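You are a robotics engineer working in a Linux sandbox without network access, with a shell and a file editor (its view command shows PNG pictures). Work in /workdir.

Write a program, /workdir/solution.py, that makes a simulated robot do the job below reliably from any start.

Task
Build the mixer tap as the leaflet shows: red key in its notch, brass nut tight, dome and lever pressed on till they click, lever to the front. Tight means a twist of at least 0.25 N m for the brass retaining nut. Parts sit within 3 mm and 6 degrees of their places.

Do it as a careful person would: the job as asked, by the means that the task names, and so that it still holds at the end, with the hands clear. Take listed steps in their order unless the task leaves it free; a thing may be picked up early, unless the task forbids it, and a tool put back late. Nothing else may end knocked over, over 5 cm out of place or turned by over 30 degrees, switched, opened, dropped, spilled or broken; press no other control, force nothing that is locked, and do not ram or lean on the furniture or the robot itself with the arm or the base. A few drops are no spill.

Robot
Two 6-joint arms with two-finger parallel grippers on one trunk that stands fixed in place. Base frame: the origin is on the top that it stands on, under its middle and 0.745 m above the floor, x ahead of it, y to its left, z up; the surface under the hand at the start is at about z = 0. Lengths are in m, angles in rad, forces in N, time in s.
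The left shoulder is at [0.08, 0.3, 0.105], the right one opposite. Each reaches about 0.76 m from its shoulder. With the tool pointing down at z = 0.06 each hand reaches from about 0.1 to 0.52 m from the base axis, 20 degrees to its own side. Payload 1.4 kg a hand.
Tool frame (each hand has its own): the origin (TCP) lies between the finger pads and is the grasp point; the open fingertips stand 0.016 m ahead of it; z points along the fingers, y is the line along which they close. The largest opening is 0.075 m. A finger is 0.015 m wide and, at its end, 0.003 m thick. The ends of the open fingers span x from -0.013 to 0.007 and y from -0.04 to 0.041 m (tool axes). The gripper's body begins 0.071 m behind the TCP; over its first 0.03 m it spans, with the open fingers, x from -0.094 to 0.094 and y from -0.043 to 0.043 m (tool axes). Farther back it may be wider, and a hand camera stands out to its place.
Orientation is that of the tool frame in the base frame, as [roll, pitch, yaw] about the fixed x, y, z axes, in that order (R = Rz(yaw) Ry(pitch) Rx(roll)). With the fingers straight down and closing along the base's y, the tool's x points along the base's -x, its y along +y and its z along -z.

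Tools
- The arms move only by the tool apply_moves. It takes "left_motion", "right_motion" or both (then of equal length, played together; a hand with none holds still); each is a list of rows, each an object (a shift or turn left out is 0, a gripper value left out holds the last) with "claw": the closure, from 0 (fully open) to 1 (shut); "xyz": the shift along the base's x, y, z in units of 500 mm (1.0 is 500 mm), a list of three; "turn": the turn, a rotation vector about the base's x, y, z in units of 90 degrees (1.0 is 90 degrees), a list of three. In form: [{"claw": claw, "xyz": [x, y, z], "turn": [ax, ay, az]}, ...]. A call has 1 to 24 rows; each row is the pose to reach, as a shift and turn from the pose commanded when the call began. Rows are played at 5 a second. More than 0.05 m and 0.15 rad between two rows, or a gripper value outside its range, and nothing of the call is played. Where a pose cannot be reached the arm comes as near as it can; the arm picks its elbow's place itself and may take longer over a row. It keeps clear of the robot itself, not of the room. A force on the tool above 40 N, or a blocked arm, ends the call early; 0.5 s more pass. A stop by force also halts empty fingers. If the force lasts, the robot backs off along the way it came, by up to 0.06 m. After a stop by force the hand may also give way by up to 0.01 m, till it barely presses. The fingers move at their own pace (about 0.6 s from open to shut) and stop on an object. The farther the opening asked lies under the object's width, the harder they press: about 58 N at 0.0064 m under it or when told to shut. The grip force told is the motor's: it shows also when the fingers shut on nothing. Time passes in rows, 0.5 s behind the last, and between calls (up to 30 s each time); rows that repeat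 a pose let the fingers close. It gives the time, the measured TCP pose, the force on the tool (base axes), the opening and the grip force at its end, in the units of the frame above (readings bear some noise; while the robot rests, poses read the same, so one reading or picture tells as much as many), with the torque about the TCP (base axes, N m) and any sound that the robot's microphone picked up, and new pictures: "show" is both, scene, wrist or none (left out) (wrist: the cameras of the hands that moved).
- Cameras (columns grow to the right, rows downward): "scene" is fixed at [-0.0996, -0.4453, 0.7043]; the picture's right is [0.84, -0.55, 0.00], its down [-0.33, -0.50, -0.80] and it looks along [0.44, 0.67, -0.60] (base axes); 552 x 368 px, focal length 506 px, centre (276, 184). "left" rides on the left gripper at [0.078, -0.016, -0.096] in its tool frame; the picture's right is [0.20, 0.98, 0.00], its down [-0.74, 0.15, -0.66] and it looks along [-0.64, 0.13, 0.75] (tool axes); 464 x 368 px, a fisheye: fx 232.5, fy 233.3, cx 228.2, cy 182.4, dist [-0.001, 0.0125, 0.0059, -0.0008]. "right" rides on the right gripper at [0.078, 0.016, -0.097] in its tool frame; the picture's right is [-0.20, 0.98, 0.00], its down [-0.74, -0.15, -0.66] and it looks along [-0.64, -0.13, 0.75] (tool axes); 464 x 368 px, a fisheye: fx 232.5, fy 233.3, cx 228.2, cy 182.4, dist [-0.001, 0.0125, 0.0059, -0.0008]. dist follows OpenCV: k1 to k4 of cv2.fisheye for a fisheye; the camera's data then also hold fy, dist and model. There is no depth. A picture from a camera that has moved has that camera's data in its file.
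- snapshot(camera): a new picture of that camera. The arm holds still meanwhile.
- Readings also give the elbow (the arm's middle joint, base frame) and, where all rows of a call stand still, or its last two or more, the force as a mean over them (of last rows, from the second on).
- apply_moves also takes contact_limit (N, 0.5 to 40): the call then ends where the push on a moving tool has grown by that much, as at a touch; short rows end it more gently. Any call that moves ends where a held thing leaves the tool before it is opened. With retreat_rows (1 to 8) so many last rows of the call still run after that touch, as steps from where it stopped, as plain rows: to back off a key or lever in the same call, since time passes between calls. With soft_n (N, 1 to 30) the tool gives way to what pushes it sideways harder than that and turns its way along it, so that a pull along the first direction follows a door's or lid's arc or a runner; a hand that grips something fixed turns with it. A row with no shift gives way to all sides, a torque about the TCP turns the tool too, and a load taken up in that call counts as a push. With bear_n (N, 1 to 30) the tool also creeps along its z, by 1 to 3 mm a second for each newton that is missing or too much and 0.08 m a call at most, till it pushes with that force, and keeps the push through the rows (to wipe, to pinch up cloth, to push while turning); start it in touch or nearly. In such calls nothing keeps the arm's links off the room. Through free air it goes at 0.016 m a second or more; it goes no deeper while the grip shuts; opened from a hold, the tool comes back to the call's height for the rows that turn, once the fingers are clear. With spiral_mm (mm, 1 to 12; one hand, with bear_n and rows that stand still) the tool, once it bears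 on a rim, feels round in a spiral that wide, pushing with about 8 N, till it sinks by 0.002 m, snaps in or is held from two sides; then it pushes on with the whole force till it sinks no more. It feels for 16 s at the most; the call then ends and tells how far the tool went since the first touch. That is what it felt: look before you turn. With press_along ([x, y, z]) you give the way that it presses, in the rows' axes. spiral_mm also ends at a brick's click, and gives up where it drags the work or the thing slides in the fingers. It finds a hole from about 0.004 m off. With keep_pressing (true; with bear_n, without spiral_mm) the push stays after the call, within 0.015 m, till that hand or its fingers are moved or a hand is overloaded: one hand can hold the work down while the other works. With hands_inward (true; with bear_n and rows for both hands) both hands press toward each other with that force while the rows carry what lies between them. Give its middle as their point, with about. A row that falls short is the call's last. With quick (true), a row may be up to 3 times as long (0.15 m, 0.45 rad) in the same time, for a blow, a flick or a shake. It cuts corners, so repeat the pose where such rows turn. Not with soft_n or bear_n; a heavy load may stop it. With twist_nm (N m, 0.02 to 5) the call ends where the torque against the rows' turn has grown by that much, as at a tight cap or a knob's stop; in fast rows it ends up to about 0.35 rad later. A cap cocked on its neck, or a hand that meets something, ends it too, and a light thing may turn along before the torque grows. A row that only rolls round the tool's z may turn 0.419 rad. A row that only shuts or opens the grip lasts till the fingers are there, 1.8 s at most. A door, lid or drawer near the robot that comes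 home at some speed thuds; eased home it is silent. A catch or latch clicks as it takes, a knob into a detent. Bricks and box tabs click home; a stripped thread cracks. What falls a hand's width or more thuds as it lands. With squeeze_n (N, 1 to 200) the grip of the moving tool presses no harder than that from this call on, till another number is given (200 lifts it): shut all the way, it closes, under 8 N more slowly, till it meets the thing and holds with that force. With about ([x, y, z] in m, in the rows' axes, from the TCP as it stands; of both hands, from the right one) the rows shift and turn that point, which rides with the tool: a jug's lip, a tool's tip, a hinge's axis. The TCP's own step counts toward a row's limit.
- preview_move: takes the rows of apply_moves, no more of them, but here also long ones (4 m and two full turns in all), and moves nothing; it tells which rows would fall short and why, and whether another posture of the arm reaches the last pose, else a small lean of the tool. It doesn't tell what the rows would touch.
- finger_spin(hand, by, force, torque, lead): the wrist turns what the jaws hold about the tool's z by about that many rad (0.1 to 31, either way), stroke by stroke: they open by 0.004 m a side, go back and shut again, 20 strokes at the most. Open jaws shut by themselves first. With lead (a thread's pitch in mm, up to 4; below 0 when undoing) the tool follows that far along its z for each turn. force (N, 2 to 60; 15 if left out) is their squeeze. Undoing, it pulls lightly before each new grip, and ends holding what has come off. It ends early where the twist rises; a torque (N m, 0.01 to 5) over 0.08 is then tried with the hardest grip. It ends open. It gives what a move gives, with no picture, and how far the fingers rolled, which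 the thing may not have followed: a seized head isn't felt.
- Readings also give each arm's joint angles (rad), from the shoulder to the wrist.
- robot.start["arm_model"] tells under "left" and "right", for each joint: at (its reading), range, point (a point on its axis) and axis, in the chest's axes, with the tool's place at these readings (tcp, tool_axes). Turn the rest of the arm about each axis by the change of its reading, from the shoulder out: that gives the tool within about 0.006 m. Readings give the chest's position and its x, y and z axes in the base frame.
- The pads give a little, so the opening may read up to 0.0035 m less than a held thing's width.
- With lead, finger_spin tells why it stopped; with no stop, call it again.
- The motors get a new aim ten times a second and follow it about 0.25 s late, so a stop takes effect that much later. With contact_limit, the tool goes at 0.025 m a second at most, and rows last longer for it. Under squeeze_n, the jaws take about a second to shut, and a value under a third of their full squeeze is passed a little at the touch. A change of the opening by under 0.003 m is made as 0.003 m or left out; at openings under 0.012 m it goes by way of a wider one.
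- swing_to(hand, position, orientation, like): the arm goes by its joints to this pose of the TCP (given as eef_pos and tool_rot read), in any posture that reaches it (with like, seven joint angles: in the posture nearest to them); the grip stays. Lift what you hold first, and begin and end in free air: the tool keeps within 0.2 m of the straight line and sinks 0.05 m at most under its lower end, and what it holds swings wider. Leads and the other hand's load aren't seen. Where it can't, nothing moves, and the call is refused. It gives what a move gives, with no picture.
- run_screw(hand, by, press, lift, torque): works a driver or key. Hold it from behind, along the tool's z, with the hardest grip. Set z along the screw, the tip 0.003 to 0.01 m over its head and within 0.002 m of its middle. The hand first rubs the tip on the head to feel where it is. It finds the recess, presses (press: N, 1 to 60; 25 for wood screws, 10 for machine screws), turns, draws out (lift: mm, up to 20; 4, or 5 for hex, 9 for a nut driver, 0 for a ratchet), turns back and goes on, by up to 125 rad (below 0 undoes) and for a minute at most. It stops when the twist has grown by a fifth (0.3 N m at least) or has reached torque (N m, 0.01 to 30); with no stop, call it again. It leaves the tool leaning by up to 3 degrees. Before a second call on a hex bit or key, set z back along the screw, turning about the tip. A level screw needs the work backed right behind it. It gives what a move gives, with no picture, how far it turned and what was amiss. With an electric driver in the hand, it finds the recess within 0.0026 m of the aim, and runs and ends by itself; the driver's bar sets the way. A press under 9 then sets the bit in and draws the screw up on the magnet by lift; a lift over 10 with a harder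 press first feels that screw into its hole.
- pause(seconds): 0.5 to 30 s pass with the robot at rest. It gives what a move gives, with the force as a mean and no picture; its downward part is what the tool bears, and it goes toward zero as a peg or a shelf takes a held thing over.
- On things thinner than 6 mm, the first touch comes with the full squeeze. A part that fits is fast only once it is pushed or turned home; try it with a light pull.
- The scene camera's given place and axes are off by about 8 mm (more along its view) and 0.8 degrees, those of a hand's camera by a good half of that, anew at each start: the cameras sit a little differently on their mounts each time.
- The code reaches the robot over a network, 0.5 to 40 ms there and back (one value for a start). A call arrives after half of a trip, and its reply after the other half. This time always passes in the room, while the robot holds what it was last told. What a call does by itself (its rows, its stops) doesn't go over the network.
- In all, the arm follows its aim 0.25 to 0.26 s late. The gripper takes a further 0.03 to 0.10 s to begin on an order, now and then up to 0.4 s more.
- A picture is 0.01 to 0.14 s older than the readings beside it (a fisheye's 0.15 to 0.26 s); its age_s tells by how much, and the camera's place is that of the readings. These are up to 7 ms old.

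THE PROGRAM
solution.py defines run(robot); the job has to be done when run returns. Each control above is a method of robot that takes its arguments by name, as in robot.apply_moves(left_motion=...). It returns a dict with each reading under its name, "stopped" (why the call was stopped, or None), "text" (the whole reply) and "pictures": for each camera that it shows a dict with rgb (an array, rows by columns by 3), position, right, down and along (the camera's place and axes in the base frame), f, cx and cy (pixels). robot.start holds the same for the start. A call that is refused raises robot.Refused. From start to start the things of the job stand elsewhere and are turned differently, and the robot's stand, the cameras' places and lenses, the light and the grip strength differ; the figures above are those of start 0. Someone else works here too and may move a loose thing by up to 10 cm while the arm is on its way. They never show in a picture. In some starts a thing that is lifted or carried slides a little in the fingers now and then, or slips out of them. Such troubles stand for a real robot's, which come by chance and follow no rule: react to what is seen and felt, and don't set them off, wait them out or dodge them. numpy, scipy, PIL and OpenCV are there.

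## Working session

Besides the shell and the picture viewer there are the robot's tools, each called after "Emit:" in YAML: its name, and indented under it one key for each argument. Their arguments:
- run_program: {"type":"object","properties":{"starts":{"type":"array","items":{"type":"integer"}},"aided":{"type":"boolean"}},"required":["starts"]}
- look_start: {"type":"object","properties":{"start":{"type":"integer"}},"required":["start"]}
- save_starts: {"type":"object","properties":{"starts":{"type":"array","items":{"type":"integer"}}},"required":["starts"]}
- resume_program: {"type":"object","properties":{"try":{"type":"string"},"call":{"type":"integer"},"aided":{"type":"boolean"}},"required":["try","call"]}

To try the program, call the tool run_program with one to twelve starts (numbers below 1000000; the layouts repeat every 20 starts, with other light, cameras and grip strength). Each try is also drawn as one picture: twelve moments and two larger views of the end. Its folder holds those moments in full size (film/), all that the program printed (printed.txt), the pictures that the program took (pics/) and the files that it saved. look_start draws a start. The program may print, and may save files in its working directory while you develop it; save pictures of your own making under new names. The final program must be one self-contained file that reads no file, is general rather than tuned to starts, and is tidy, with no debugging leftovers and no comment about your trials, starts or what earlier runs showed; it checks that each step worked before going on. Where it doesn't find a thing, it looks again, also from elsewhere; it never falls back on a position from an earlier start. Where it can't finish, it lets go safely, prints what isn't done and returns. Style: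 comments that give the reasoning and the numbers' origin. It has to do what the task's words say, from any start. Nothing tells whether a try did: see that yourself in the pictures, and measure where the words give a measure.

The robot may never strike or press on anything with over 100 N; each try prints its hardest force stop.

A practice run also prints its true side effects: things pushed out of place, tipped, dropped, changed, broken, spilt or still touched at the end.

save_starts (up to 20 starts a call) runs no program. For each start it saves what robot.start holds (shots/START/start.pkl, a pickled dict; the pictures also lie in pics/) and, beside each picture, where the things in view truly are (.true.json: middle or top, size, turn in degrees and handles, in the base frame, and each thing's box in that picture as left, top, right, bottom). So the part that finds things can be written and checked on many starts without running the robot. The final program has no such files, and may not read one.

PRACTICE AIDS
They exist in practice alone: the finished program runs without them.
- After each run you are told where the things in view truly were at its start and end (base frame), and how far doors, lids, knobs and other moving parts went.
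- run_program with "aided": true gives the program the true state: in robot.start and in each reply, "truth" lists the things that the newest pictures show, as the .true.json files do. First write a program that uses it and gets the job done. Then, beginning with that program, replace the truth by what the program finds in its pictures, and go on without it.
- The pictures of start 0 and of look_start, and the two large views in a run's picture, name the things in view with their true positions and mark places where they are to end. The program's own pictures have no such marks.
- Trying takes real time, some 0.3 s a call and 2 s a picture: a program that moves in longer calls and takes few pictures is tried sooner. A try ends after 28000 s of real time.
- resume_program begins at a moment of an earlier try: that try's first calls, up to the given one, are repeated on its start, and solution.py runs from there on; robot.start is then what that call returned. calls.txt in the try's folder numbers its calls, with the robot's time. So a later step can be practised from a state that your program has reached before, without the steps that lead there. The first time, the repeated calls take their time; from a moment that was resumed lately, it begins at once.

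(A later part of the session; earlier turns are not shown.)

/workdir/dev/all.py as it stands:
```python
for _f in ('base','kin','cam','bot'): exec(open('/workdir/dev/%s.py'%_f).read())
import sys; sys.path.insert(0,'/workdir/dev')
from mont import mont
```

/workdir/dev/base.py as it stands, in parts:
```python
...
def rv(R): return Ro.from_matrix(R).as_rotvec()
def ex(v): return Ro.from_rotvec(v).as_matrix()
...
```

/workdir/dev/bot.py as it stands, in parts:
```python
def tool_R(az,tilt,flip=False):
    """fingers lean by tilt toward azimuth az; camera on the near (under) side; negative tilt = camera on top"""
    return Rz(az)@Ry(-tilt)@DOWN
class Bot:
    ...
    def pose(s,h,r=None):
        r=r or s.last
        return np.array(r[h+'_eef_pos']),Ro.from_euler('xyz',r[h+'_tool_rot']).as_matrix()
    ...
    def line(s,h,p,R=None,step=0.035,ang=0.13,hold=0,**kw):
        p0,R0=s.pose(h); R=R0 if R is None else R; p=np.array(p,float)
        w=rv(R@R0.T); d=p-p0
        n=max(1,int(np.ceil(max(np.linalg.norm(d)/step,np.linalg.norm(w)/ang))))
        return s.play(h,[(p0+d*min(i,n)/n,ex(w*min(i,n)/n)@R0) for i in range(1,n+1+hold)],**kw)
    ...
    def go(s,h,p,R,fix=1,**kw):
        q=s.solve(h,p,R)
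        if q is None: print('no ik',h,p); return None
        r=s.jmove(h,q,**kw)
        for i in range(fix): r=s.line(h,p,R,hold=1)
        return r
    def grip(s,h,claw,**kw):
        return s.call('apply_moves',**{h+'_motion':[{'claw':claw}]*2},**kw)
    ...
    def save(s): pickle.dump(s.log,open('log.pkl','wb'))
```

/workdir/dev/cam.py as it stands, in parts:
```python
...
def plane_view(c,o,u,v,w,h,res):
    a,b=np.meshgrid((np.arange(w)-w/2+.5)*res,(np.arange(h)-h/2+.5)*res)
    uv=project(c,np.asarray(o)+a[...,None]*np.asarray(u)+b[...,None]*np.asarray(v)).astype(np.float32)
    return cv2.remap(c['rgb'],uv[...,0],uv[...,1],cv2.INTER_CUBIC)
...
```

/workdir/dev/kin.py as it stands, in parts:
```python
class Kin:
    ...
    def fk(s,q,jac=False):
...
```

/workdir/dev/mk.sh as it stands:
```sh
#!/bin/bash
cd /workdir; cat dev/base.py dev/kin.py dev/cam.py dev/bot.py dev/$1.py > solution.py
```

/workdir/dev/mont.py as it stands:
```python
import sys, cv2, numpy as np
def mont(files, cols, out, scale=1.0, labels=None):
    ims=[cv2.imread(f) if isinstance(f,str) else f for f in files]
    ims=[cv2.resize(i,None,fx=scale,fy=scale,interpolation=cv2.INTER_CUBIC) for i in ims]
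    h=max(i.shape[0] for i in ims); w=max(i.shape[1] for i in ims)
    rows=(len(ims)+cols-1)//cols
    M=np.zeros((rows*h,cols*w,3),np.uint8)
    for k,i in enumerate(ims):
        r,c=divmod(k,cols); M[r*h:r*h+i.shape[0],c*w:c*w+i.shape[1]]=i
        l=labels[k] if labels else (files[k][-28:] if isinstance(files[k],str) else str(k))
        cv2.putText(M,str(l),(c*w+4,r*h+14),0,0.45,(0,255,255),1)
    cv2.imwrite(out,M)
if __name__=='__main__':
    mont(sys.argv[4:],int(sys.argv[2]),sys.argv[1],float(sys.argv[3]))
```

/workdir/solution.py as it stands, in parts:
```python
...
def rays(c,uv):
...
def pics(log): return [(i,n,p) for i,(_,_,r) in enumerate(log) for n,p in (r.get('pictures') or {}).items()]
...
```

Emit:
run_program:
  starts: [0]
  aided: true

```text
start 0: the program ran to its end; ended at 106 s after 96 calls; force stops 0; side effects: none; picture: runs/004_start0/film.png
truly, at the start (base frame, m): granite offcut with the tap body middle [0.337, 0.249, 0.078], turned -67.0 degrees; swivel spout middle [0.364, 0.46, 0.055], turned -90.0 degrees; tap cartridge middle [0.322, 0.057, 0.044], turned -64.0 degrees; brass retaining nut middle [0.455, -0.09, 0.016], turned -90.0 degrees; chrome dome middle [0.355, -0.09, 0.023], turned -90.0 degrees; tap lever middle [0.344, 0.0, 0.025], turned -90.0 degrees; tap kit board middle [0.385, 0.21, 0.032], turned -90.0 degrees; mixer tap leaflet middle [0.652, 0.214, 0.133], turned -90.0 degrees
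truly, at the end (base frame, m): granite offcut with the tap body middle [0.337, 0.249, 0.078], turned -67.0 degrees; swivel spout middle [0.364, 0.46, 0.055], turned -90.0 degrees; tap cartridge middle [0.322, 0.057, 0.044], turned -64.0 degrees; brass retaining nut middle [0.455, -0.09, 0.016], turned -90.0 degrees; chrome dome middle [0.355, -0.09, 0.023], turned -90.0 degrees; tap lever middle [0.344, 0.0, 0.025], turned -90.0 degrees; tap kit board middle [0.385, 0.21, 0.032], turned -90.0 degrees; mixer tap leaflet middle [0.652, 0.214, 0.133], turned -90.0 degrees
7 left [0.378, 0.267, 0.144] 0 30 err [ 0.0008 -0.001   0.0006] [-0.0014 -0.0054 -0.0002]
10 left [0.378, 0.267, 0.144] 0 30 err [0.003  0.0002 0.0019] [ 0.0005 -0.0084  0.0049]
13 left [0.378, 0.267, 0.144] -50 30 err [-0.0006 -0.0002  0.0003] [ 0.0016  0.0006 -0.0016]
16 left [0.378, 0.267, 0.144] 40 30 err [-0.0009 -0.0011  0.0002] [-0.0047  0.0008 -0.0033]
19 left [0.378, 0.267, 0.144] 40 25 err [ 0.0001 -0.0022 -0.0006] [-0.0033  0.0016  0.0028]
22 left [0.378, 0.267, 0.144] 0 25 err [-0.0001  0.0004  0.0004] [-0.0014 -0.0017 -0.0011]
25 left [0.378, 0.267, 0.144] -50 25 err [0.001  0.0002 0.0002] [ 0.0014  0.0004 -0.0017]
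30 left [0.44, 0.46, 0.07] 22 25 err [ 0.0015  0.0019 -0.0002] [ 0.0086 -0.0005  0.0023]
33 left [0.44, 0.46, 0.07] -30 20 err [-0.0013  0.0006 -0.0016] [-0.0053  0.0031  0.0028]
36 left [0.44, 0.46, 0.07] 80 20 err [0.0009 0.     0.    ] [-0.001  -0.0052  0.0004]
39 left [0.36, 0.46, 0.07] 100 10 err [-0.0008 -0.     -0.0003] [-0.0046  0.0058  0.0024]
42 left [0.36, 0.46, 0.07] -60 10 err [-0.0005  0.0001 -0.0001] [0.0033 0.0014 0.0017]
45 left [0.3, 0.46, 0.07] -60 0 err [-0.0007 -0.0008  0.0002] [ 0.0043  0.0006 -0.0054]
52 right [0.455, -0.09, 0.02] 35 15 err [ 0.0021  0.0023 -0.0001] [ 0.     -0.0027  0.0063]
55 right [0.455, -0.09, 0.02] -20 15 err [ 0.0005 -0.0001 -0.0014] [ 0.001  -0.0017 -0.0051]
58 right [0.455, -0.09, 0.02] 90 15 err [0.     0.0007 0.0024] [0.0052 0.0006 0.004 ]
61 right [0.355, -0.09, 0.03] 35 15 err [-0.0023 -0.0004 -0.0021] [0.0005 0.0087 0.0032]
64 right [0.355, -0.09, 0.03] -20 15 err [ 0.0009 -0.0008  0.0021] [-0.0033  0.001  -0.0045]
67 right [0.355, -0.09, 0.03] 90 15 err [ 0.0005 -0.0007  0.0007] [ 0.0002 -0.0035  0.0009]
70 right [0.385, 0.0, 0.03] 35 15 err [0.0001 0.0012 0.0006] [0.003  0.0018 0.0057]
73 right [0.385, 0.0, 0.03] -20 15 err [ 0.0008 -0.0012 -0.0037] [-0.0034  0.0064 -0.005 ]
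76 right [0.385, 0.0, 0.03] 90 15 err [-0.0022 -0.     -0.004 ] [-0.0018  0.0073  0.0058]
81 right [0.322, 0.057, 0.06] 50 20 err [0.0007 0.0009 0.0008] [ 0.0049  0.0028 -0.0032]
84 right [0.322, 0.057, 0.06] 10 25 err [-0.0004 -0.0001 -0.0017] [-0.0038  0.0027  0.0015]
87 right [0.322, 0.057, 0.06] 90 25 err [0.0001 0.0001 0.0008] [ 0.0047 -0.0004  0.0016]
no ik left [0.33, 0.2, 0.25]
```

```bash
cd /workdir; cat >> dev/all.py <<'E'
def L(run):
    import glob
    return pickle.load(open(glob.glob('/workdir/runs/%03d*/log.pkl'%run)[0] if isinstance(run,int) else '/workdir/runs/%s/log.pkl'%run,'rb'))
def P(log,i,cam=None):
    d=log[i][2]['pictures']; return d[cam] if cam else list(d.values())[0]
def gam(im,g=0.7): return (255*(im/255.)**g).astype(np.uint8)
def crop(c,T,half,out=400,g=0.7):
    """upright pinhole view centred on T, +-half metres"""
    T=np.array(T,float); a=T-c['position']; a/=np.linalg.norm(a)
    r=np.cross(a,[0,0,1.]); r/=np.linalg.norm(r); d=np.cross(a,r)
    return gam(plane_view(c,T,r,d,out,out,2*half/out)[...,::-1],g).copy()
E
cat > /tmp/t.py <<'E'
exec(open('dev/all.py').read())
log=L(4)
ims=[crop(P(log,i),[0.378,0.267,0.11],0.075) for i in (7,10,13,16,19,22,25)]
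ims+=[gam(cv2.rotate(P(log,13)['rgb'][...,::-1],cv2.ROTATE_180))]
mont(ims,4,'viz/a.png',1)
ims=[gam(cv2.rotate(P(log,i)['rgb'][...,::-1],cv2.ROTATE_180)) for i in (30,33,36,39,42,45)]
mont(ims,3,'viz/b.png',1.2)
ims=[crop(P(log,i),T,h,330) for T,h,I in (([0.455,-0.09,0.02],.04,(52,55,58)),([0.355,-0.09,0.03],.04,(61,64,67)),([0.35,0.0,0.03],.08,(70,73,76)),([0.322,0.057,0.045],.05,(81,84,87))) for i in I]
mont(ims,6,'viz/c.png',1)
E
python3 /tmp/t.py
```

```text
(no output)
```

View /workdir/viz/a.png

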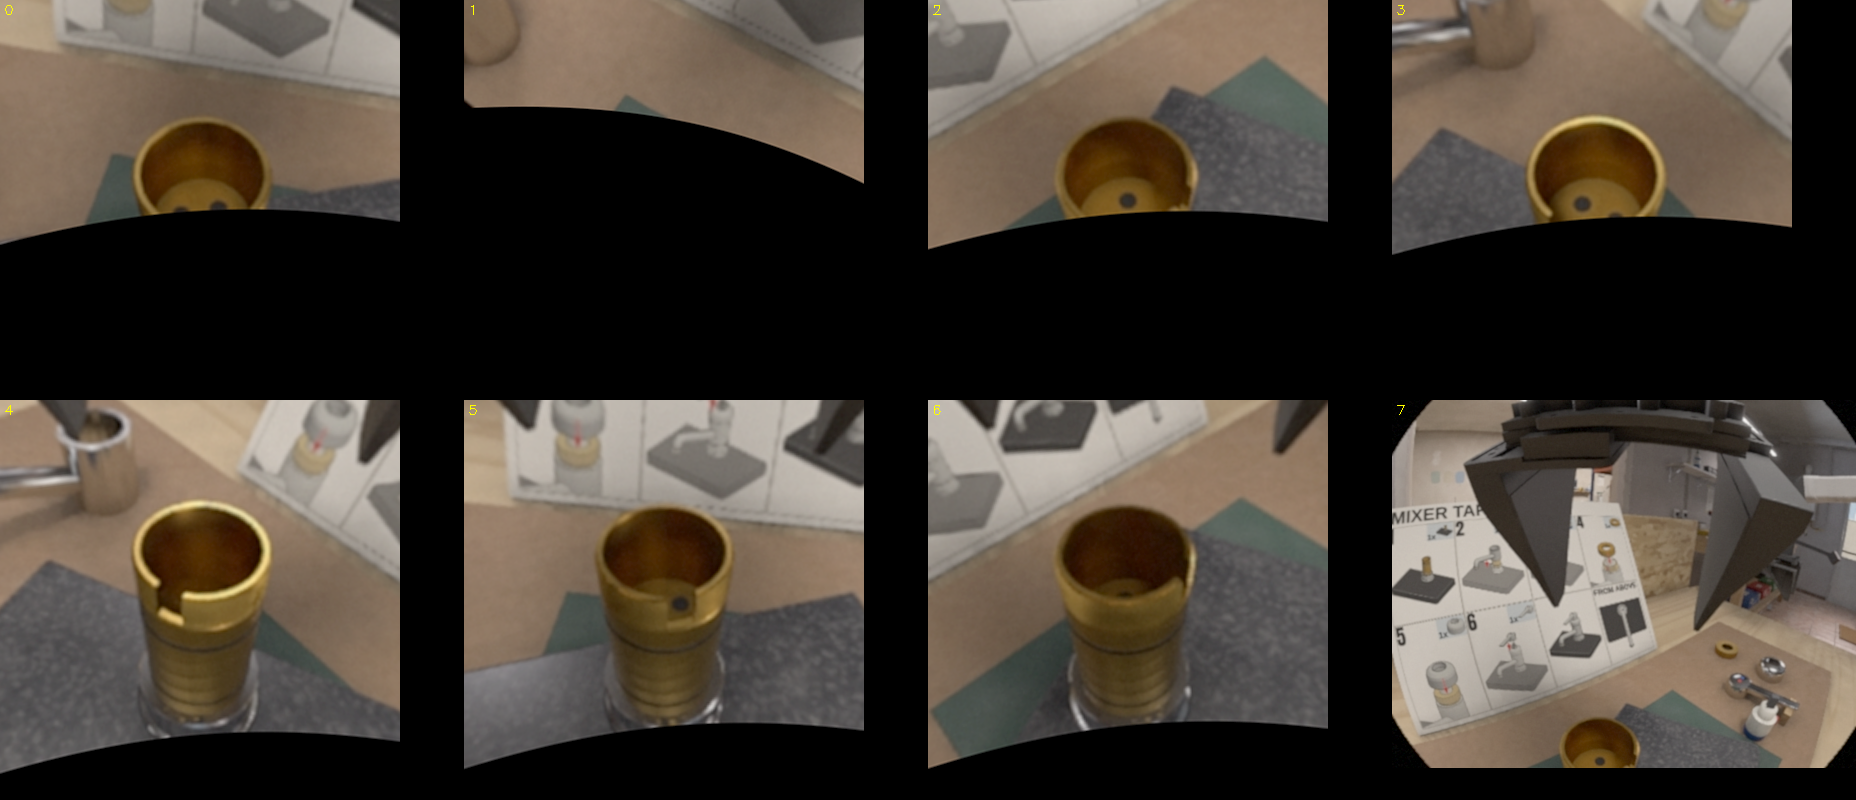

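View /workdir/viz/b.png

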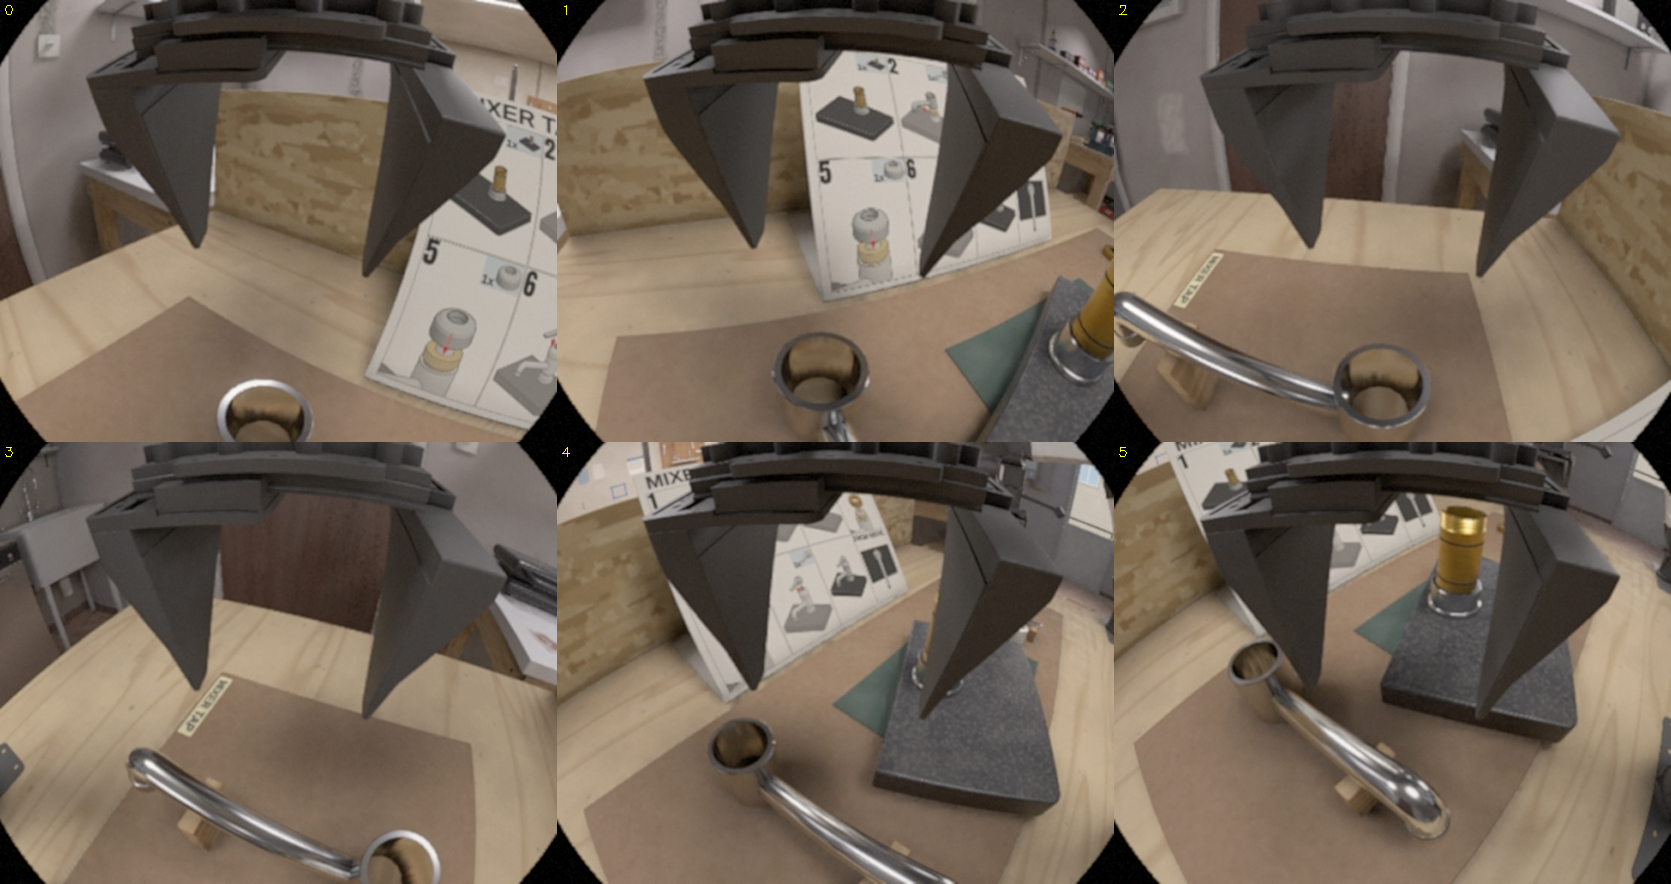

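View /workdir/viz/c.png

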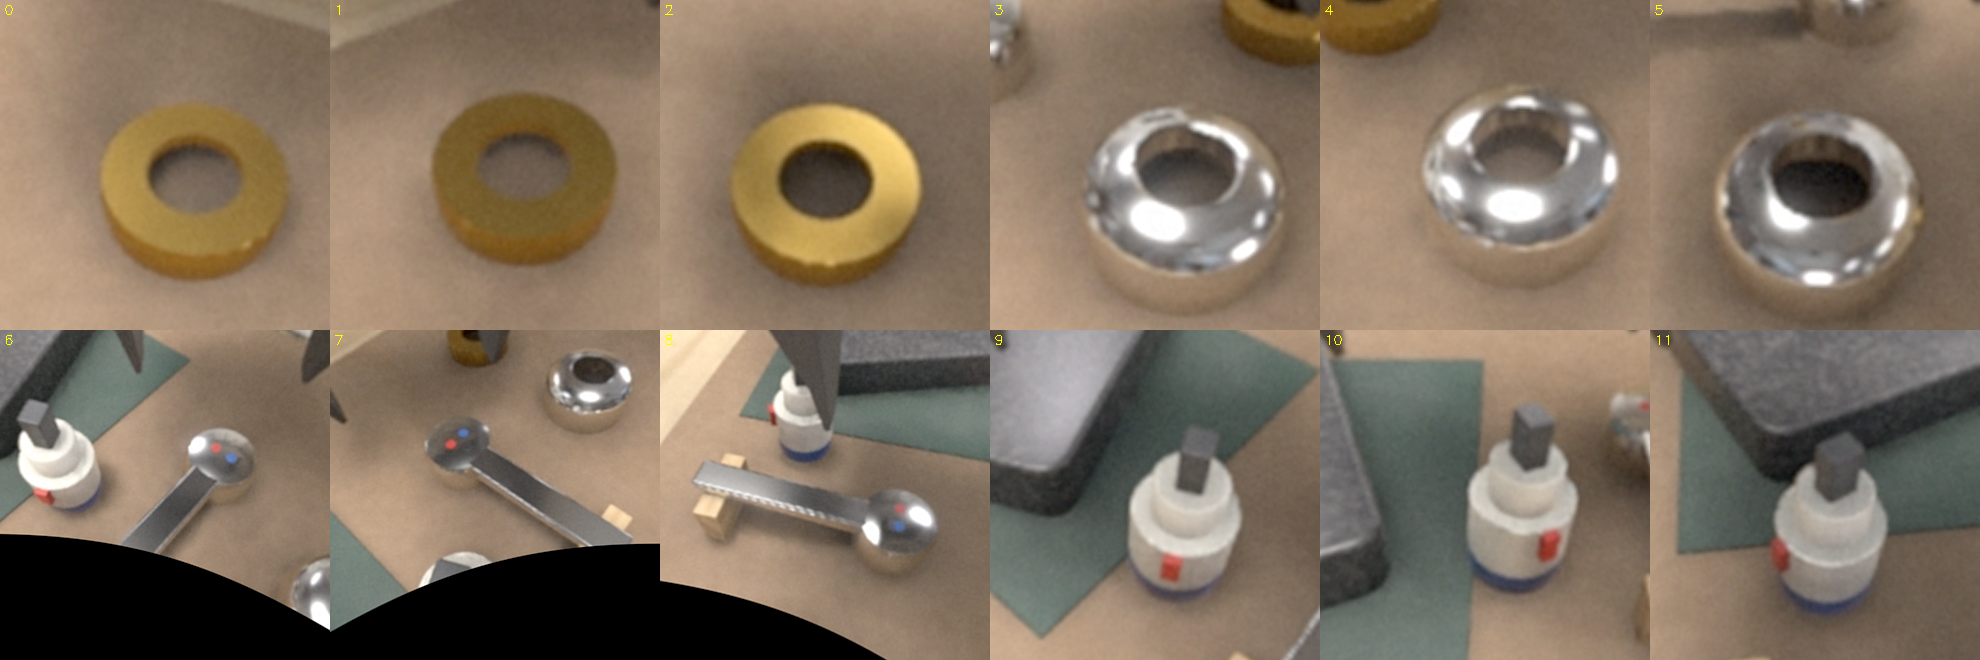

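```bash
cd /workdir
cat > dev/ba.py <<'E'
exec(open('/workdir/dev/all.py').read())
from scipy.optimize import least_squares
from scipy.sparse import lil_matrix
def camR(c): 
    U,_,V=np.linalg.svd(np.c_[c['right'],c['down'],c['along']]); return U@V
def with_pose(c,p,R): return dict(c,position=p,right=R[:,0],down=R[:,1],along=R[:,2])
def feats(c,mask):
    g=cv2.cvtColor(gam(c['rgb'],.6),cv2.COLOR_RGB2GRAY)
    g=cv2.createCLAHE(2.0,(6,6)).apply(g)
    k,d=cv2.SIFT_create(contrastThreshold=0.015).detectAndCompute(g,mask)
    d=np.sqrt(d/d.sum(1,keepdims=True))
    return np.array([x.pt for x in k])-0.25,d
def tri(o1,d1,o2,d2):
    b=o2-o1; c=(d1*d2).sum(-1); den=1-c*c+1e-9
    s=((b*d1).sum(-1)-c*(b*d2).sum(-1))/den; t=(c*(b*d1).sum(-1)-(b*d2).sum(-1))/den
    return s,t
def run_ba(C,hand):
    n=len(C)
    st=np.stack([c['rgb'].astype(np.float32).mean(2) for c in C]); 
    m=(np.percentile(st,90,axis=0)>85).astype(np.uint8); m=cv2.erode(cv2.morphologyEx(m,cv2.MORPH_OPEN,np.ones((9,9))),np.ones((9,9)))*255
    F=[feats(c,m) for c in C]; M=[]
    for i in range(n):
        for j in range(i+1,n):
            S=F[i][1]@F[j][1].T; a=S.argmax(1); b=S.argmax(0); s2=np.sort(S,1)
            ok=(b[a]==np.arange(len(a)))&(np.sqrt(2-2*s2[:,-1]+1e-6)<0.78*np.sqrt(2-2*s2[:,-2]+1e-6))
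            I=np.nonzero(ok)[0]; J=a[I]
            d1=rays(C[i],F[i][0][I]); d2=rays(C[j],F[j][0][J]); t=C[j]['position']-C[i]['position']; t/=np.linalg.norm(t)
            e=np.abs((np.cross(t,d1)*d2).sum(1)); k=e<0.1
            if k.sum()>=8: M+=[np.c_[np.full(k.sum(),i),np.full(k.sum(),j),d1[k],d2[k]]]
    M=np.vstack(M); I=M[:,0].astype(int); J=M[:,1].astype(int); P0=np.array([c['position'] for c in C])
    def res(x,sp):
        x=x.reshape(n,6); R=Ro.from_rotvec(x[:,3:]); p=P0+x[:,:3]
        d1=R[I].apply(M[:,2:5]); d2=R[J].apply(M[:,5:8]); t=p[J]-p[I]; t/=np.linalg.norm(t,axis=1)[:,None]
        n1=np.cross(t,d1); n2=np.cross(t,d2)
        e=(n1*d2).sum(1)/np.sqrt((n1**2).sum(1)+(n2**2).sum(1))*232
        return np.r_[e/sp,(x[:,:3]/0.02).ravel(),(x[:,3:]/0.2).ravel()]
    x=np.zeros(6*n)
    for sp in (5,2,1,.5): x=least_squares(res,x,args=(sp,),loss='cauchy',x_scale=0.01,max_nfev=25).x
    e=res(x,1)[:len(M)]; g=np.abs(e)<1
    print(len(M),g.sum(),e[g].std(),np.bincount(np.r_[I[g],J[g]],minlength=n))
    return x.reshape(n,6)
if __name__=='__main__':
    log=L(4)
    for hand in ('left','right'):
        idx=[i for i,n,p in pics(log) if n==hand and i<90]; C=[P(log,i,hand) for i in idx]
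        x=run_ba(C,hand)
        for i,c,xx in zip(idx,C,x):
            s=log[i][2].get('state') or log[i][2]; Rt=Ro.from_euler('xyz',s[hand+'_tool_rot']).as_matrix()
            print(i,np.round(xx[:3]*1000,1),np.round(np.degrees(xx[3:]),2),'tool',np.round(np.degrees(Rt.T@xx[3:]),2),s[hand+'_joint angles'])
E
time python3 dev/ba.py
```

```text
7238 6290 0.2866006913089326 [ 662 1705 1496 1455 1105  987 1325 1410  750  555  226   99  559  246]
0 [-0.8 -0.  -4.3] [ 0.1   0.01 -1.09] tool [-0.13  0.01  1.08] [0.009, 0.086, 0.0, 1.705, 1.375, 1.567, 0.009]
7 [ 2.7 -0.7  2.9] [ 0.47  0.34 -1.03] tool [0.11 0.34 1.13] [0.106, 0.066, 0.0, 1.44, 1.108, 1.623, 0.093]
10 [ 3.  -2.1  0.8] [ 0.5   0.24 -1.29] tool [0.22 0.24 1.36] [0.091, 0.234, 0.0, 1.321, 1.056, 1.62, 0.082]
13 [ 1.1 -9.5  1.7] [ 0.81 -0.28 -0.85] tool [-0.21  0.45  1.11] [0.094, 0.112, 0.0, 1.372, 1.269, 1.213, -0.709]
16 [-0.5  3.7  2.4] [-0.03  0.47 -1.04] tool [0.27 0.39 1.04] [0.113, 0.112, 0.0, 1.37, 1.281, 1.937, 0.738]
19 [-1.5  2.9  0.9] [-0.08  0.43 -1.17] tool [0.3  0.38 1.16] [0.145, 0.08, 0.0, 1.51, 1.251, 1.888, 0.798]
22 [ 1.8 -1.   1. ] [ 0.38  0.23 -1.11] tool [0.12 0.24 1.16] [0.106, 0.019, 0.0, 1.585, 1.101, 1.614, 0.096]
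25 [ 0.7 -9.   0.9] [ 0.75 -0.29 -0.96] tool [-0.23  0.38  1.17] [0.066, 0.079, 0.0, 1.51, 1.241, 1.262, -0.757]
30 [ 3.5  7.8 -1.4] [ 0.45  0.31 -1.3 ] tool [0.07 0.1  1.4 ] [-0.398, 0.473, 0.0, 1.101, 1.126, 1.574, -0.014]
33 [ 4.1 -0.8 -1.8] [ 1.    0.01 -0.82] tool [-0.53  0.51  1.07] [-0.382, 0.546, 0.0, 1.045, 1.335, 1.295, -0.873]
36 [-3.8  8.4  0.3] [-0.2   0.42 -1.14] tool [0.03 0.28 1.2 ] [-0.421, 0.55, 0.0, 1.031, 1.356, 1.855, 0.946]
39 [-10.4   8.8  -1.2] [ 0.19 -0.23 -1.28] tool [ 0.48 -0.16  1.22] [-0.623, 0.333, 0.0, 1.288, 1.452, 1.728, 1.119]
42 [ 0.2 -4.2 -0.4] [ 1.04 -0.16 -0.92] tool [-0.49  0.82  1.02] [-0.344, 0.286, 0.0, 1.347, 1.477, 1.401, -1.388]
45 [-2.  -4.  -1.9] [ 0.83 -0.2  -0.86] tool [-0.59  0.61  0.85] [-0.33, 0.073, 0.0, 1.73, 1.339, 1.574, -1.382]
2775 2210 0.3317976997370296 [122 343 449 173 369 500 349 474 435 412 205 253 336]
0 [ 4.1  7.5 -6.5] [-1.44 -1.13  0.31] tool [ 1.45 -1.13 -0.25] [0.005, 0.464, 0.0, 1.274, 1.447, 1.567, 0.007]
52 [-3.2 -1.1 -0.3] [-0.61 -0.23  0.35] tool [ 0.52  0.16 -0.51] [0.496, 0.726, 0.0, 1.035, 1.117, 1.541, -0.119]
55 [-0.5  3.7 -1.6] [-1.   -0.18  0.15] tool [ 0.81 -0.52 -0.37] [0.461, 0.714, 0.0, 1.058, 1.185, 1.761, 0.798]
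58 [-2.6 -5.4 -0.4] [-0.47 -0.33 -0.07] tool [ 0.33  0.47 -0.02] [0.52, 0.717, 0.0, 1.033, 1.257, 1.339, -1.037]
61 [-0.3 -0.1  3.6] [-0.22 -0.38  0.16] tool [ 0.35 -0.18 -0.25] [0.618, 0.346, 0.0, 1.588, 0.955, 1.567, 0.005]
64 [0.8 6.2 2.2] [-0.59 -0.56  0.35] tool [ 0.26 -0.73 -0.43] [0.579, 0.347, 0.0, 1.562, 1.075, 1.782, 0.916]
67 [ 1.3 -2.9  2.1] [ 0.02 -0.5  -0.01] tool [ 0.49 -0.02 -0.12] [0.654, 0.342, 0.0, 1.576, 1.059, 1.365, -0.901]
70 [-1.4 -1.2 -1. ] [ 0.07 -0.43  0.15] tool [ 0.15 -0.39 -0.19] [0.74, 0.695, 0.0, 1.047, 1.14, 1.6, 0.12]
73 [-0.3  4.7 -2. ] [-0.39 -0.53  0.35] tool [ 0.09 -0.63 -0.39] [0.709, 0.702, 0.0, 1.044, 1.272, 1.798, 1.047]
76 [ 0.6 -5.2  0.3] [ 0.04 -0.22 -0.04] tool [ 0.22 -0.04 -0.02] [0.775, 0.693, 0.0, 1.065, 1.208, 1.381, -0.784]
81 [ 0.8 -3.1 -0.3] [ 0.61 -0.37 -0.05] tool [-0.09 -0.71  0.08] [0.935, 0.581, 0.0, 1.117, 1.093, 1.59, 0.065]
84 [-1.4  3.7  2.3] [ 0.31 -0.13  0.12] tool [-0.31 -0.18  0.01] [0.974, 0.529, 0.0, 1.208, 1.094, 1.878, 0.747]
87 [ 2.1 -6.1  1.2] [ 0.43 -0.19  0.16] tool [ 0.1  -0.43 -0.22] [0.906, 0.501, 0.0, 1.244, 1.038, 1.304, -0.618]
real	0m21.545s
user	0m40.427s
sys	0m0.276s
```

```bash
cd /workdir; cat > dev/ba2.py <<'E'
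exec(open('/workdir/dev/ba.py').read().split("if __name__")[0])
def matches(C):
    n=len(C)
    st=np.stack([c['rgb'].astype(np.float32).mean(2) for c in C]); 
    m=(np.percentile(st,90,axis=0)>85).astype(np.uint8); m=cv2.erode(cv2.morphologyEx(m,cv2.MORPH_OPEN,np.ones((9,9))),np.ones((9,9)))*255
    F=[feats(c,m) for c in C]; M=[]
    for i in range(n):
        for j in range(i+1,n):
            S=F[i][1]@F[j][1].T; a=S.argmax(1); b=S.argmax(0); s2=np.sort(S,1)
            ok=(b[a]==np.arange(len(a)))&(np.sqrt(2-2*s2[:,-1]+1e-6)<0.78*np.sqrt(2-2*s2[:,-2]+1e-6))
            I=np.nonzero(ok)[0]; J=a[I]
            d1=rays(C[i],F[i][0][I]); d2=rays(C[j],F[j][0][J]); t=C[j]['position']-C[i]['position']; t/=np.linalg.norm(t)
            e=np.abs((np.cross(t,d1)*d2).sum(1)); k=e<0.1
            if k.sum()>=8: M+=[np.c_[np.full(k.sum(),i),np.full(k.sum(),j),d1[k]@camR(C[i]),d2[k]@camR(C[j])]]
    return np.vstack(M)
def state(log,i): return log[i][2].get('state') or log[i][2]
if __name__=='__main__':
  log=L(4)
  for hand in ('left','right'):
    idx=[i for i,n,p in pics(log) if n==hand and i<90]; C=[P(log,i,hand) for i in idx]; n=len(C)
    k=Kin(log[0][2]['arm_model'][hand],np.array([0,0,.105]))
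    M=matches(C); I=M[:,0].astype(int); J=M[:,1].astype(int)
    Q=[np.array(state(log,i)[hand+'_joint angles'])[k.idx] for i in idx]
    T=[(np.array(state(log,i)[hand+'_eef_pos']),Ro.from_euler('xyz',state(log,i)[hand+'_tool_rot']).as_matrix()) for i in idx]
    for c,(p,R) in list(zip(C,T))[:3]: print('mount',R.T@(c['position']-p),rv(R.T@camR(c)))
    F0=[k.fk(q,True) for q in Q]
    def poses(x,mode):
        out=[]
        for a,(c,q,(p0,R0,Jc)) in enumerate(zip(C,Q,F0)):
            dq=x[:6].copy()
            if mode>=1:
                com=p0+R0@np.array([-0.044,0,-0.12]); arm=Jc[2]+np.cross(Jc[3:].T,com-p0)[:,2]
                dq=dq-x[12:18]*arm
            if mode>=2: dq=dq+x[18:].reshape(n,6)[a]
            p1,R1=k.fk(q+dq); dR=R1@R0.T
            out.append((p1+dR@(c['position']-p0)+R1@x[6:9],R1@ex(x[9:12])@R0.T@camR(c)))
        return np.array([o[0] for o in out]),np.array([o[1] for o in out])
    def res(x,sp,mode):
        p,R=poses(x,mode)
        d1=np.einsum('nij,nj->ni',R[I],M[:,2:5]); d2=np.einsum('nij,nj->ni',R[J],M[:,5:8]); t=p[J]-p[I]; t/=np.linalg.norm(t,axis=1)[:,None]
        n1=np.cross(t,d1); n2=np.cross(t,d2)
        e=(n1*d2).sum(1)/np.sqrt((n1**2).sum(1)+(n2**2).sum(1))*232/sp
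        e=np.sign(e)*np.sqrt(np.log1p(e*e))
        return np.r_[e,x[:6]/0.03,x[6:9]/0.004,x[9:12]/0.01,x[12:18]/0.1,x[18:]/0.003]
    x=np.zeros(18)
    for mode in (0,1,2):
        if mode==2: x=np.r_[x,np.zeros(6*n)]
        for sp in ((5,2,1,.5) if mode==0 else (1,.5)): x=least_squares(res,x,args=(sp,mode),x_scale=0.01,max_nfev=15).x
        e=res(x,1,mode)[:len(M)]; e=np.sqrt(np.expm1(e*e)); g=e<1
        print(hand,mode,len(M),g.sum(),np.sqrt((e[g]**2).mean()),'dq',np.degrees(x[:6]).round(2),'mount',(x[6:9]*1000).round(1),np.degrees(x[9:12]).round(2),'sag',x[12:18])
    print(np.degrees(x[18:]).reshape(n,6).round(2))
    p,R=poses(x,2)
    for i,c,a,b in zip(idx,C,p,R): print(i,((a-c['position'])*1000).round(1),np.degrees(rv(b@camR(c).T)).round(2))
    pickle.dump({i:with_pose(c,a,b) for i,c,a,b in zip(idx,C,p,R)},open('dev/cal4_%s.pkl'%hand,'wb'))
E
time python3 dev/ba2.py
```

```text
mount [ 0.0775 -0.0164 -0.097 ] [-0.5981 -0.489   1.3041]
mount [ 0.0774 -0.0165 -0.0965] [-0.5979 -0.4895  1.3042]
mount [ 0.0775 -0.0163 -0.0967] [-0.5983 -0.4894  1.3033]
left 0 7238 6162 0.36683742181209456 dq [ 0.    0.56 -0.77 -0.6  -0.11 -0.68] mount [-7.   0.1  6. ] [-0.16  0.48 -0.08] sag [0. 0. 0. 0. 0. 0.]
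left 1 7238 6167 0.3593824854651392 dq [-0.    0.16 -0.42 -0.62 -0.07 -0.52] mount [-7.7  0.6  7.2] [-0.13  0.34  0.12] sag [-0.      0.0071 -0.0074  0.0635  0.1807 -0.0012]
left 2 7238 6286 0.2860765675269407 dq [ 0.   -0.15 -0.41 -0.68 -0.3  -0.62] mount [-8.5  0.8  6.5] [-0.06  0.49  0.09] sag [ 0.      0.0261 -0.0092  0.04    0.0791  0.    ]
[[ 0.01  0.02 -0.01 -0.05 -0.03 -0.  ]
 [-0.14 -0.01 -0.07  0.11 -0.01 -0.05]
 [ 0.11 -0.09  0.05  0.01 -0.01 -0.09]
 [-0.02  0.    0.05 -0.04  0.1   0.09]
 [-0.07  0.03 -0.04  0.01 -0.02 -0.03]
 [ 0.06  0.07 -0.02  0.    0.   -0.03]
 [-0.03 -0.05  0.07 -0.01 -0.01 -0.01]
 [ 0.03 -0.03  0.    0.01  0.04  0.08]
 [ 0.03  0.06 -0.03 -0.03 -0.08 -0.06]
 [-0.06  0.01 -0.03 -0.05  0.07  0.11]
 [ 0.14  0.03  0.01 -0.05 -0.07 -0.01]
 [ 0.09 -0.05  0.02  0.02  0.06 -0.09]
 [-0.09  0.01 -0.01  0.03  0.05  0.01]
 [-0.07  0.01  0.02  0.03 -0.09  0.07]]
0 [12.   1.5 -7.5] [-0.29 -0.53 -0.72]
7 [14.   2.  -0.3] [ 0.09 -0.24 -0.65]
10 [13.8  0.9 -0.9] [ 0.12 -0.23 -0.92]
13 [12.  -7.3 -1.2] [ 0.41 -0.76 -0.53]
16 [10.5  7.5 -0.3] [-0.43 -0.13 -0.69]
19 [10.3  6.8 -1.4] [-0.48 -0.15 -0.81]
22 [13.8  1.4 -1.7] [-0.01 -0.3  -0.73]
25 [11.9 -7.4 -1.9] [ 0.34 -0.79 -0.63]
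30 [12.8  6.9 -3.4] [ 0.11 -0.15 -0.86]
33 [13.5 -1.8 -4.6] [ 0.61 -0.51 -0.52]
36 [ 4.  10.3 -3.8] [-0.5  -0.45 -0.89]
39 [-0.5 10.  -4.4] [-0.23 -0.75 -0.89]
42 [ 9.9 -5.7 -5.2] [ 0.6  -0.79 -0.59]
45 [ 9.2 -5.4 -6.7] [ 0.38 -0.8  -0.57]
mount [ 0.0787  0.0161 -0.0962] [-0.5138 -0.6344  1.6908]
mount [ 0.0787  0.0161 -0.0962] [-0.513  -0.6336  1.6895]
mount [ 0.079   0.0158 -0.096 ] [-0.5159 -0.6344  1.6904]
right 0 2775 2141 0.38817899385810717 dq [-0.    1.13 -0.64 -2.58  1.07 -0.28] mount [  5.2   3.9 -11.2] [-0.08 -0.35 -0.25] sag [0. 0. 0. 0. 0. 0.]
right 1 2775 2160 0.38237502523210465 dq [ 0.   -0.68 -0.22 -1.03  1.06 -0.26] mount [  3.9   3.6 -11.3] [-0.09 -0.35 -0.25] sag [ 0.      0.0312 -0.0589  0.0431  0.0285 -0.0002]
right 2 2775 2202 0.32359577719168275 dq [ 0.   -0.52 -0.57 -1.35  1.02 -0.22] mount [  3.9   3.7 -10.3] [-0.08 -0.28 -0.17] sag [-0.      0.0245 -0.0092 -0.007   0.0173 -0.    ]
[[ 0.02  0.11 -0.03 -0.1   0.03 -0.04]
 [ 0.05 -0.04  0.02  0.09 -0.04 -0.12]
 [-0.06 -0.02  0.05  0.1  -0.01 -0.  ]
 [-0.1  -0.03  0.06  0.02  0.04  0.03]
 [-0.02 -0.04 -0.05  0.13 -0.04  0.02]
 [ 0.14 -0.04 -0.03  0.04 -0.01 -0.03]
 [-0.01 -0.08  0.08 -0.02  0.03  0.08]
 [-0.05  0.01 -0.01 -0.05 -0.03 -0.01]
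 [ 0.17  0.06  0.03 -0.09  0.05  0.04]
 [-0.05  0.08 -0.16  0.1   0.05  0.15]
 [-0.15 -0.03  0.06 -0.14 -0.01 -0.04]
 [ 0.01  0.07 -0.09 -0.02 -0.03 -0.02]
 [ 0.06 -0.05  0.06 -0.08 -0.02 -0.06]]
0 [1.4 2.2 7.9] [-0.95 -2.36  0.47]
52 [-1.9  0.7  8.3] [ 0.17 -2.36  0.29]
55 [1.1 6.3 8.2] [-0.2  -2.33  0.14]
58 [ 2.3 -5.9 10.8] [ 0.31 -2.2   0.11]
61 [-1.5  1.6  9.1] [ 0.56 -2.44  0.09]
64 [0.5 8.1 9.6] [ 0.19 -2.56  0.39]
67 [ 1.9 -4.2 11.1] [ 0.72 -2.3   0.12]
70 [-1.7  2.   7.7] [ 0.79 -2.37  0.08]
73 [-0.1  9.1  8.1] [ 0.37 -2.43  0.38]
76 [ 1.8 -3.6 10.1] [ 0.89 -2.11  0.  ]
81 [-1.7  0.5  7.8] [ 1.3  -2.25 -0.08]
84 [-3.2  6.9  8.1] [ 1.12 -2.21  0.09]
87 [ 1.4 -3.7  9. ] [ 1.34 -2.15  0.14]
real	0m24.163s
user	0m38.972s
sys	0m0.423s
```

```bash
cd /workdir
cat > dev/e3.py <<'E'
def run(robot):
    b=Bot(robot); D=np.radians
    def snap(h,t): b.snap(h); print(len(b.log)-1,h,t,b.last['right_gripper_width'],b.last['right_grip_force'],b.last['right_contact_force'])
    try:
        b.go('left',[0.28,0.30,0.17],tool_R(0,D(10)))
        b.go('left',[0.26,0.22,0.21],tool_R(D(-30),D(30)))
        b.go('left',[0.255,0.04,0.20],tool_R(D(-65),D(42)))
        snap('left','open')
        b.grip('left',0.5); snap('left','half'); b.grip('left',1.0); snap('left','shut'); b.grip('left',0)
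        b.go('right',[0.36,-0.25,0.16],tool_R(0,D(15)))
        b.go('right',[0.30,-0.07,0.17],tool_R(D(30),D(20))); snap('left','hand side')
        b.go('right',[0.30,-0.07,0.17],tool_R(D(110),D(20))); snap('left','hand front')
        for name,T,az in (('nut',[0.455,-0.09,0.029],15),('dome',[0.355,-0.09,0.030],30),('lever',[0.385,0.0,0.034],15),('cart',[0.322,0.057,0.05],40)):
            R=tool_R(D(az),D(18)); T=np.array(T)
            b.go('right',T+[-0.02,-0.02,0.09],R,fix=0)
            b.go('right',T+[0,0,0.04],R)
            b.line('right',T+[0,0,0.008],R,hold=1); b.line('right',T,R,hold=1); snap('right',name+' before'); pg=b.pose('right')[0]
            b.grip('right',1.0); snap('right',name+' gripped')
            b.line('right',T+[-0.01,-0.01,0.08],R)
            b.go('right',[0.30,-0.05,0.17],tool_R(D(40),D(18))); snap('right',name+' held'); snap('left',name+' side')
            b.go('right',[0.30,-0.05,0.17],tool_R(D(105),D(18))); snap('left',name+' front')
            b.go('right',[0.30,-0.05,0.20],tool_R(D(100),D(85))); snap('left',name+' under')
            b.go('right',[0.30,-0.05,0.17],tool_R(D(60),D(18)),fix=0)
            b.go('right',T+[-0.01,-0.01,0.08],R,fix=0); b.go('right',pg+[0,0,0.02],R); b.line('right',pg+[0,0,0.002],R,hold=1)
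            b.grip('right',0.0); b.line('right',T+[-0.01,-0.01,0.08],R)
    finally:
        b.save()
E
dev/mk.sh e3
```

```text
(no output)
```

Emit:
run_program:
  starts: [0]
  aided: true

```text
start 0: the program ran to its end; ended at 129 s after 124 calls; force stops 0; side effects: none; picture: runs/005_start0/film.png
truly, at the start (base frame, m): granite offcut with the tap body middle [0.337, 0.249, 0.078], turned -67.0 degrees; swivel spout middle [0.364, 0.46, 0.055], turned -90.0 degrees; tap cartridge middle [0.322, 0.057, 0.044], turned -64.0 degrees; brass retaining nut middle [0.455, -0.09, 0.016], turned -90.0 degrees; chrome dome middle [0.355, -0.09, 0.023], turned -90.0 degrees; tap lever middle [0.344, 0.0, 0.025], turned -90.0 degrees; tap kit board middle [0.385, 0.21, 0.032], turned -90.0 degrees; mixer tap leaflet middle [0.652, 0.214, 0.133], turned -90.0 degrees
truly, at the end (base frame, m): granite offcut with the tap body middle [0.337, 0.249, 0.078], turned -67.0 degrees; swivel spout middle [0.364, 0.46, 0.055], turned -90.0 degrees; tap cartridge middle [0.322, 0.057, 0.044], turned -64.0 degrees; brass retaining nut middle [0.454, -0.086, 0.016], turned -91.0 degrees; chrome dome middle [0.353, -0.083, 0.023], turned -89.0 degrees; tap lever middle [0.341, 0.006, 0.025], turned -87.0 degrees; tap kit board middle [0.385, 0.21, 0.032], turned -90.0 degrees; mixer tap leaflet middle [0.652, 0.214, 0.133], turned -90.0 degrees
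]
101 !! None ['right hand out of reach, approached as far as the arm can: row 1 (row 1: the arm would meet the other arm; short by 0.023 m and 0.087 rad)', "right joints allow a turn about the tool's z of: [1.571, 0.0]"]
102 !! None ['right hand out of reach, approached as far as the arm can: row 1 (row 1: the arm would meet the other arm; short by 0.028 m and 0.087 rad)', "right joints allow a turn about the tool's z of: [1.571, 0.0]"]
103 !! None ['right hand out of reach, approached as far as the arm can: row 1 (row 1: the arm would meet the other arm; short by 0.031 m and 0.087 rad)', "right joints allow a turn about the tool's z of: [1.571, 0.0]"]
104 right cart before 0.0748 0.1 [1.5, 2.2, 0.8]
106 right cart gripped 0.0 40.9 [-0.1, -0.7, -0.2]
107 !! None ['right hand out of reach, approached as far as the arm can: row 1 (row 1: the arm would meet the other arm; short by 0.021 m and 0.087 rad)', "right joints allow a turn about the tool's z of: [1.571, 0.0]"]
110 right cart held 0.0 40.6 [4.6, 6.1, 2.3]
111 left cart side 0.0 40.6 [4.6, 6.1, 2.3]
114 left cart front 0.0 40.0 [4.1, 3.7, 3.0]
117 left cart under 0.0 41.0 [-1.8, 1.1, -0.6]
119 !! None ['right hand out of reach, approached as far as the arm can: row 3 (row 3: the arm would meet the other arm; short by 0.026 m and 0.087 rad)', "right joints allow a turn about the tool's z of: [2.094, 0.0]"]
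120 !! None ['right hand out of reach, approached as far as the arm can: row 1 (row 1: the arm would meet the other arm; short by 0.035 m and 0.105 rad)', "right joints allow a turn about the tool's z of: [2.094, 0.0]"]
121 !! None ['right hand out of reach, approached as far as the arm can: row 1 (row 1: the arm would meet the other arm; short by 0.033 m and 0.105 rad)', "right joints allow a turn about the tool's z of: [2.094, 0.0]"]
122 !! None ['right hand out of reach, approached as far as the arm can: row 1 (row 1: the arm would meet the other arm; short by 0.023 m and 0.07 rad)', "right joints allow a turn about the tool's z of: [2.094, 0.0]"]
123 !! None ["right hand out of reach, approached as far as the arm can: row 1 (row 1: the arm can't take that pose from this posture; short by 0.0 m and 0.087 rad)", "right joints allow a turn about the tool's z of: [2.094, -0.349]"]
124 !! None ['right hand out of reach, approached as far as the arm can: row 1 (row 1: the arm would meet the other arm; short by 0.051 m and 0.052 rad)', "right joints allow a turn about the tool's z of: [2.094, -0.175]"]
```

```bash
cd /workdir; grep -v '!!' runs/005_start0/printed.txt | cut -c1-90 | head -32; cat > /tmp/t.py <<'E'
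exec(open('dev/ba2.py').read().split("if __name__=='__main__':\n  log")[0])
log=L(5)
import re
rows=[l.split() for l in open('runs/005_start0/printed.txt') if '!!' not in l and re.match(r'\d+ (left|right) ',l)]
ims=[];lab=[];im2=[];lab2=[]
for r in rows:
    i=int(r[0]); c=P(log,i)
    if r[2] in('open','shut','hand'): im2.append(gam(cv2.rotate(c['rgb'][...,::-1],cv2.ROTATE_180))); lab2.append(r[:4])
    elif r[2] in('nut','dome','lever') and r[3]!='before':
        ims.append(crop(c,state(log,i)['right_eef_pos'],0.05 if r[2]!='lever' else 0.06,380)); lab.append(r[:4])
mont(ims,5,'viz/a.png',1,lab); mont(im2,4,'viz/b.png',1,lab2)
E
python3 /tmp/t.py
```

```text
7 left open 0.0751 0.0 [-0.1, 0.5, 0.1]
9 left half 0.0751 0.2 [0.2, 0.4, -0.3]
11 left shut 0.0751 0.1 [-0.8, 1.2, -0.7]
17 left hand side 0.0751 0.0 [-1.5, -1.1, -1.6]
20 left hand front 0.0751 0.1 [0.3, -0.2, 1.4]
26 right nut before 0.0751 0.0 [-3.3, -2.8, -1.9]
28 right nut gripped 0.0484 58.1 [0.6, -0.2, -0.7]
32 right nut held 0.0484 57.6 [-0.7, -1.1, -1.4]
33 left nut side 0.0484 57.6 [-0.7, -1.1, -1.4]
36 left nut front 0.0481 57.2 [0.3, 0.1, 0.4]
39 left nut under 0.0481 57.2 [0.3, 1.7, 0.4]
52 right dome before 0.0751 0.1 [0.4, 1.1, 0.9]
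54 right dome gripped 0.0545 58.1 [-0.2, -0.1, -0.1]
58 right dome held 0.0545 57.6 [-1.3, -1.4, -0.8]
59 left dome side 0.0545 57.6 [-1.3, -1.4, -0.8]
62 left dome front 0.0545 57.9 [-2.6, -3.0, -2.0]
65 left dome under 0.0545 57.3 [3.2, -0.6, 1.0]
78 right lever before 0.0745 0.1 [1.1, -0.7, 1.0]
80 right lever gripped 0.0397 57.9 [-2.2, -1.3, -0.3]
84 right lever held 0.0397 58.0 [0.0, -0.1, -1.0]
85 left lever side 0.0397 58.0 [0.0, -0.1, -1.0]
88 left lever front 0.0397 57.7 [-0.4, 0.3, -2.0]
91 left lever under 0.0397 58.2 [1.4, 0.5, -1.4]
104 right cart before 0.0748 0.1 [1.5, 2.2, 0.8]
106 right cart gripped 0.0 40.9 [-0.1, -0.7, -0.2]
110 right cart held 0.0 40.6 [4.6, 6.1, 2.3]
111 left cart side 0.0 40.6 [4.6, 6.1, 2.3]
114 left cart front 0.0 40.0 [4.1, 3.7, 3.0]
117 left cart under 0.0 41.0 [-1.8, 1.1, -0.6]
```

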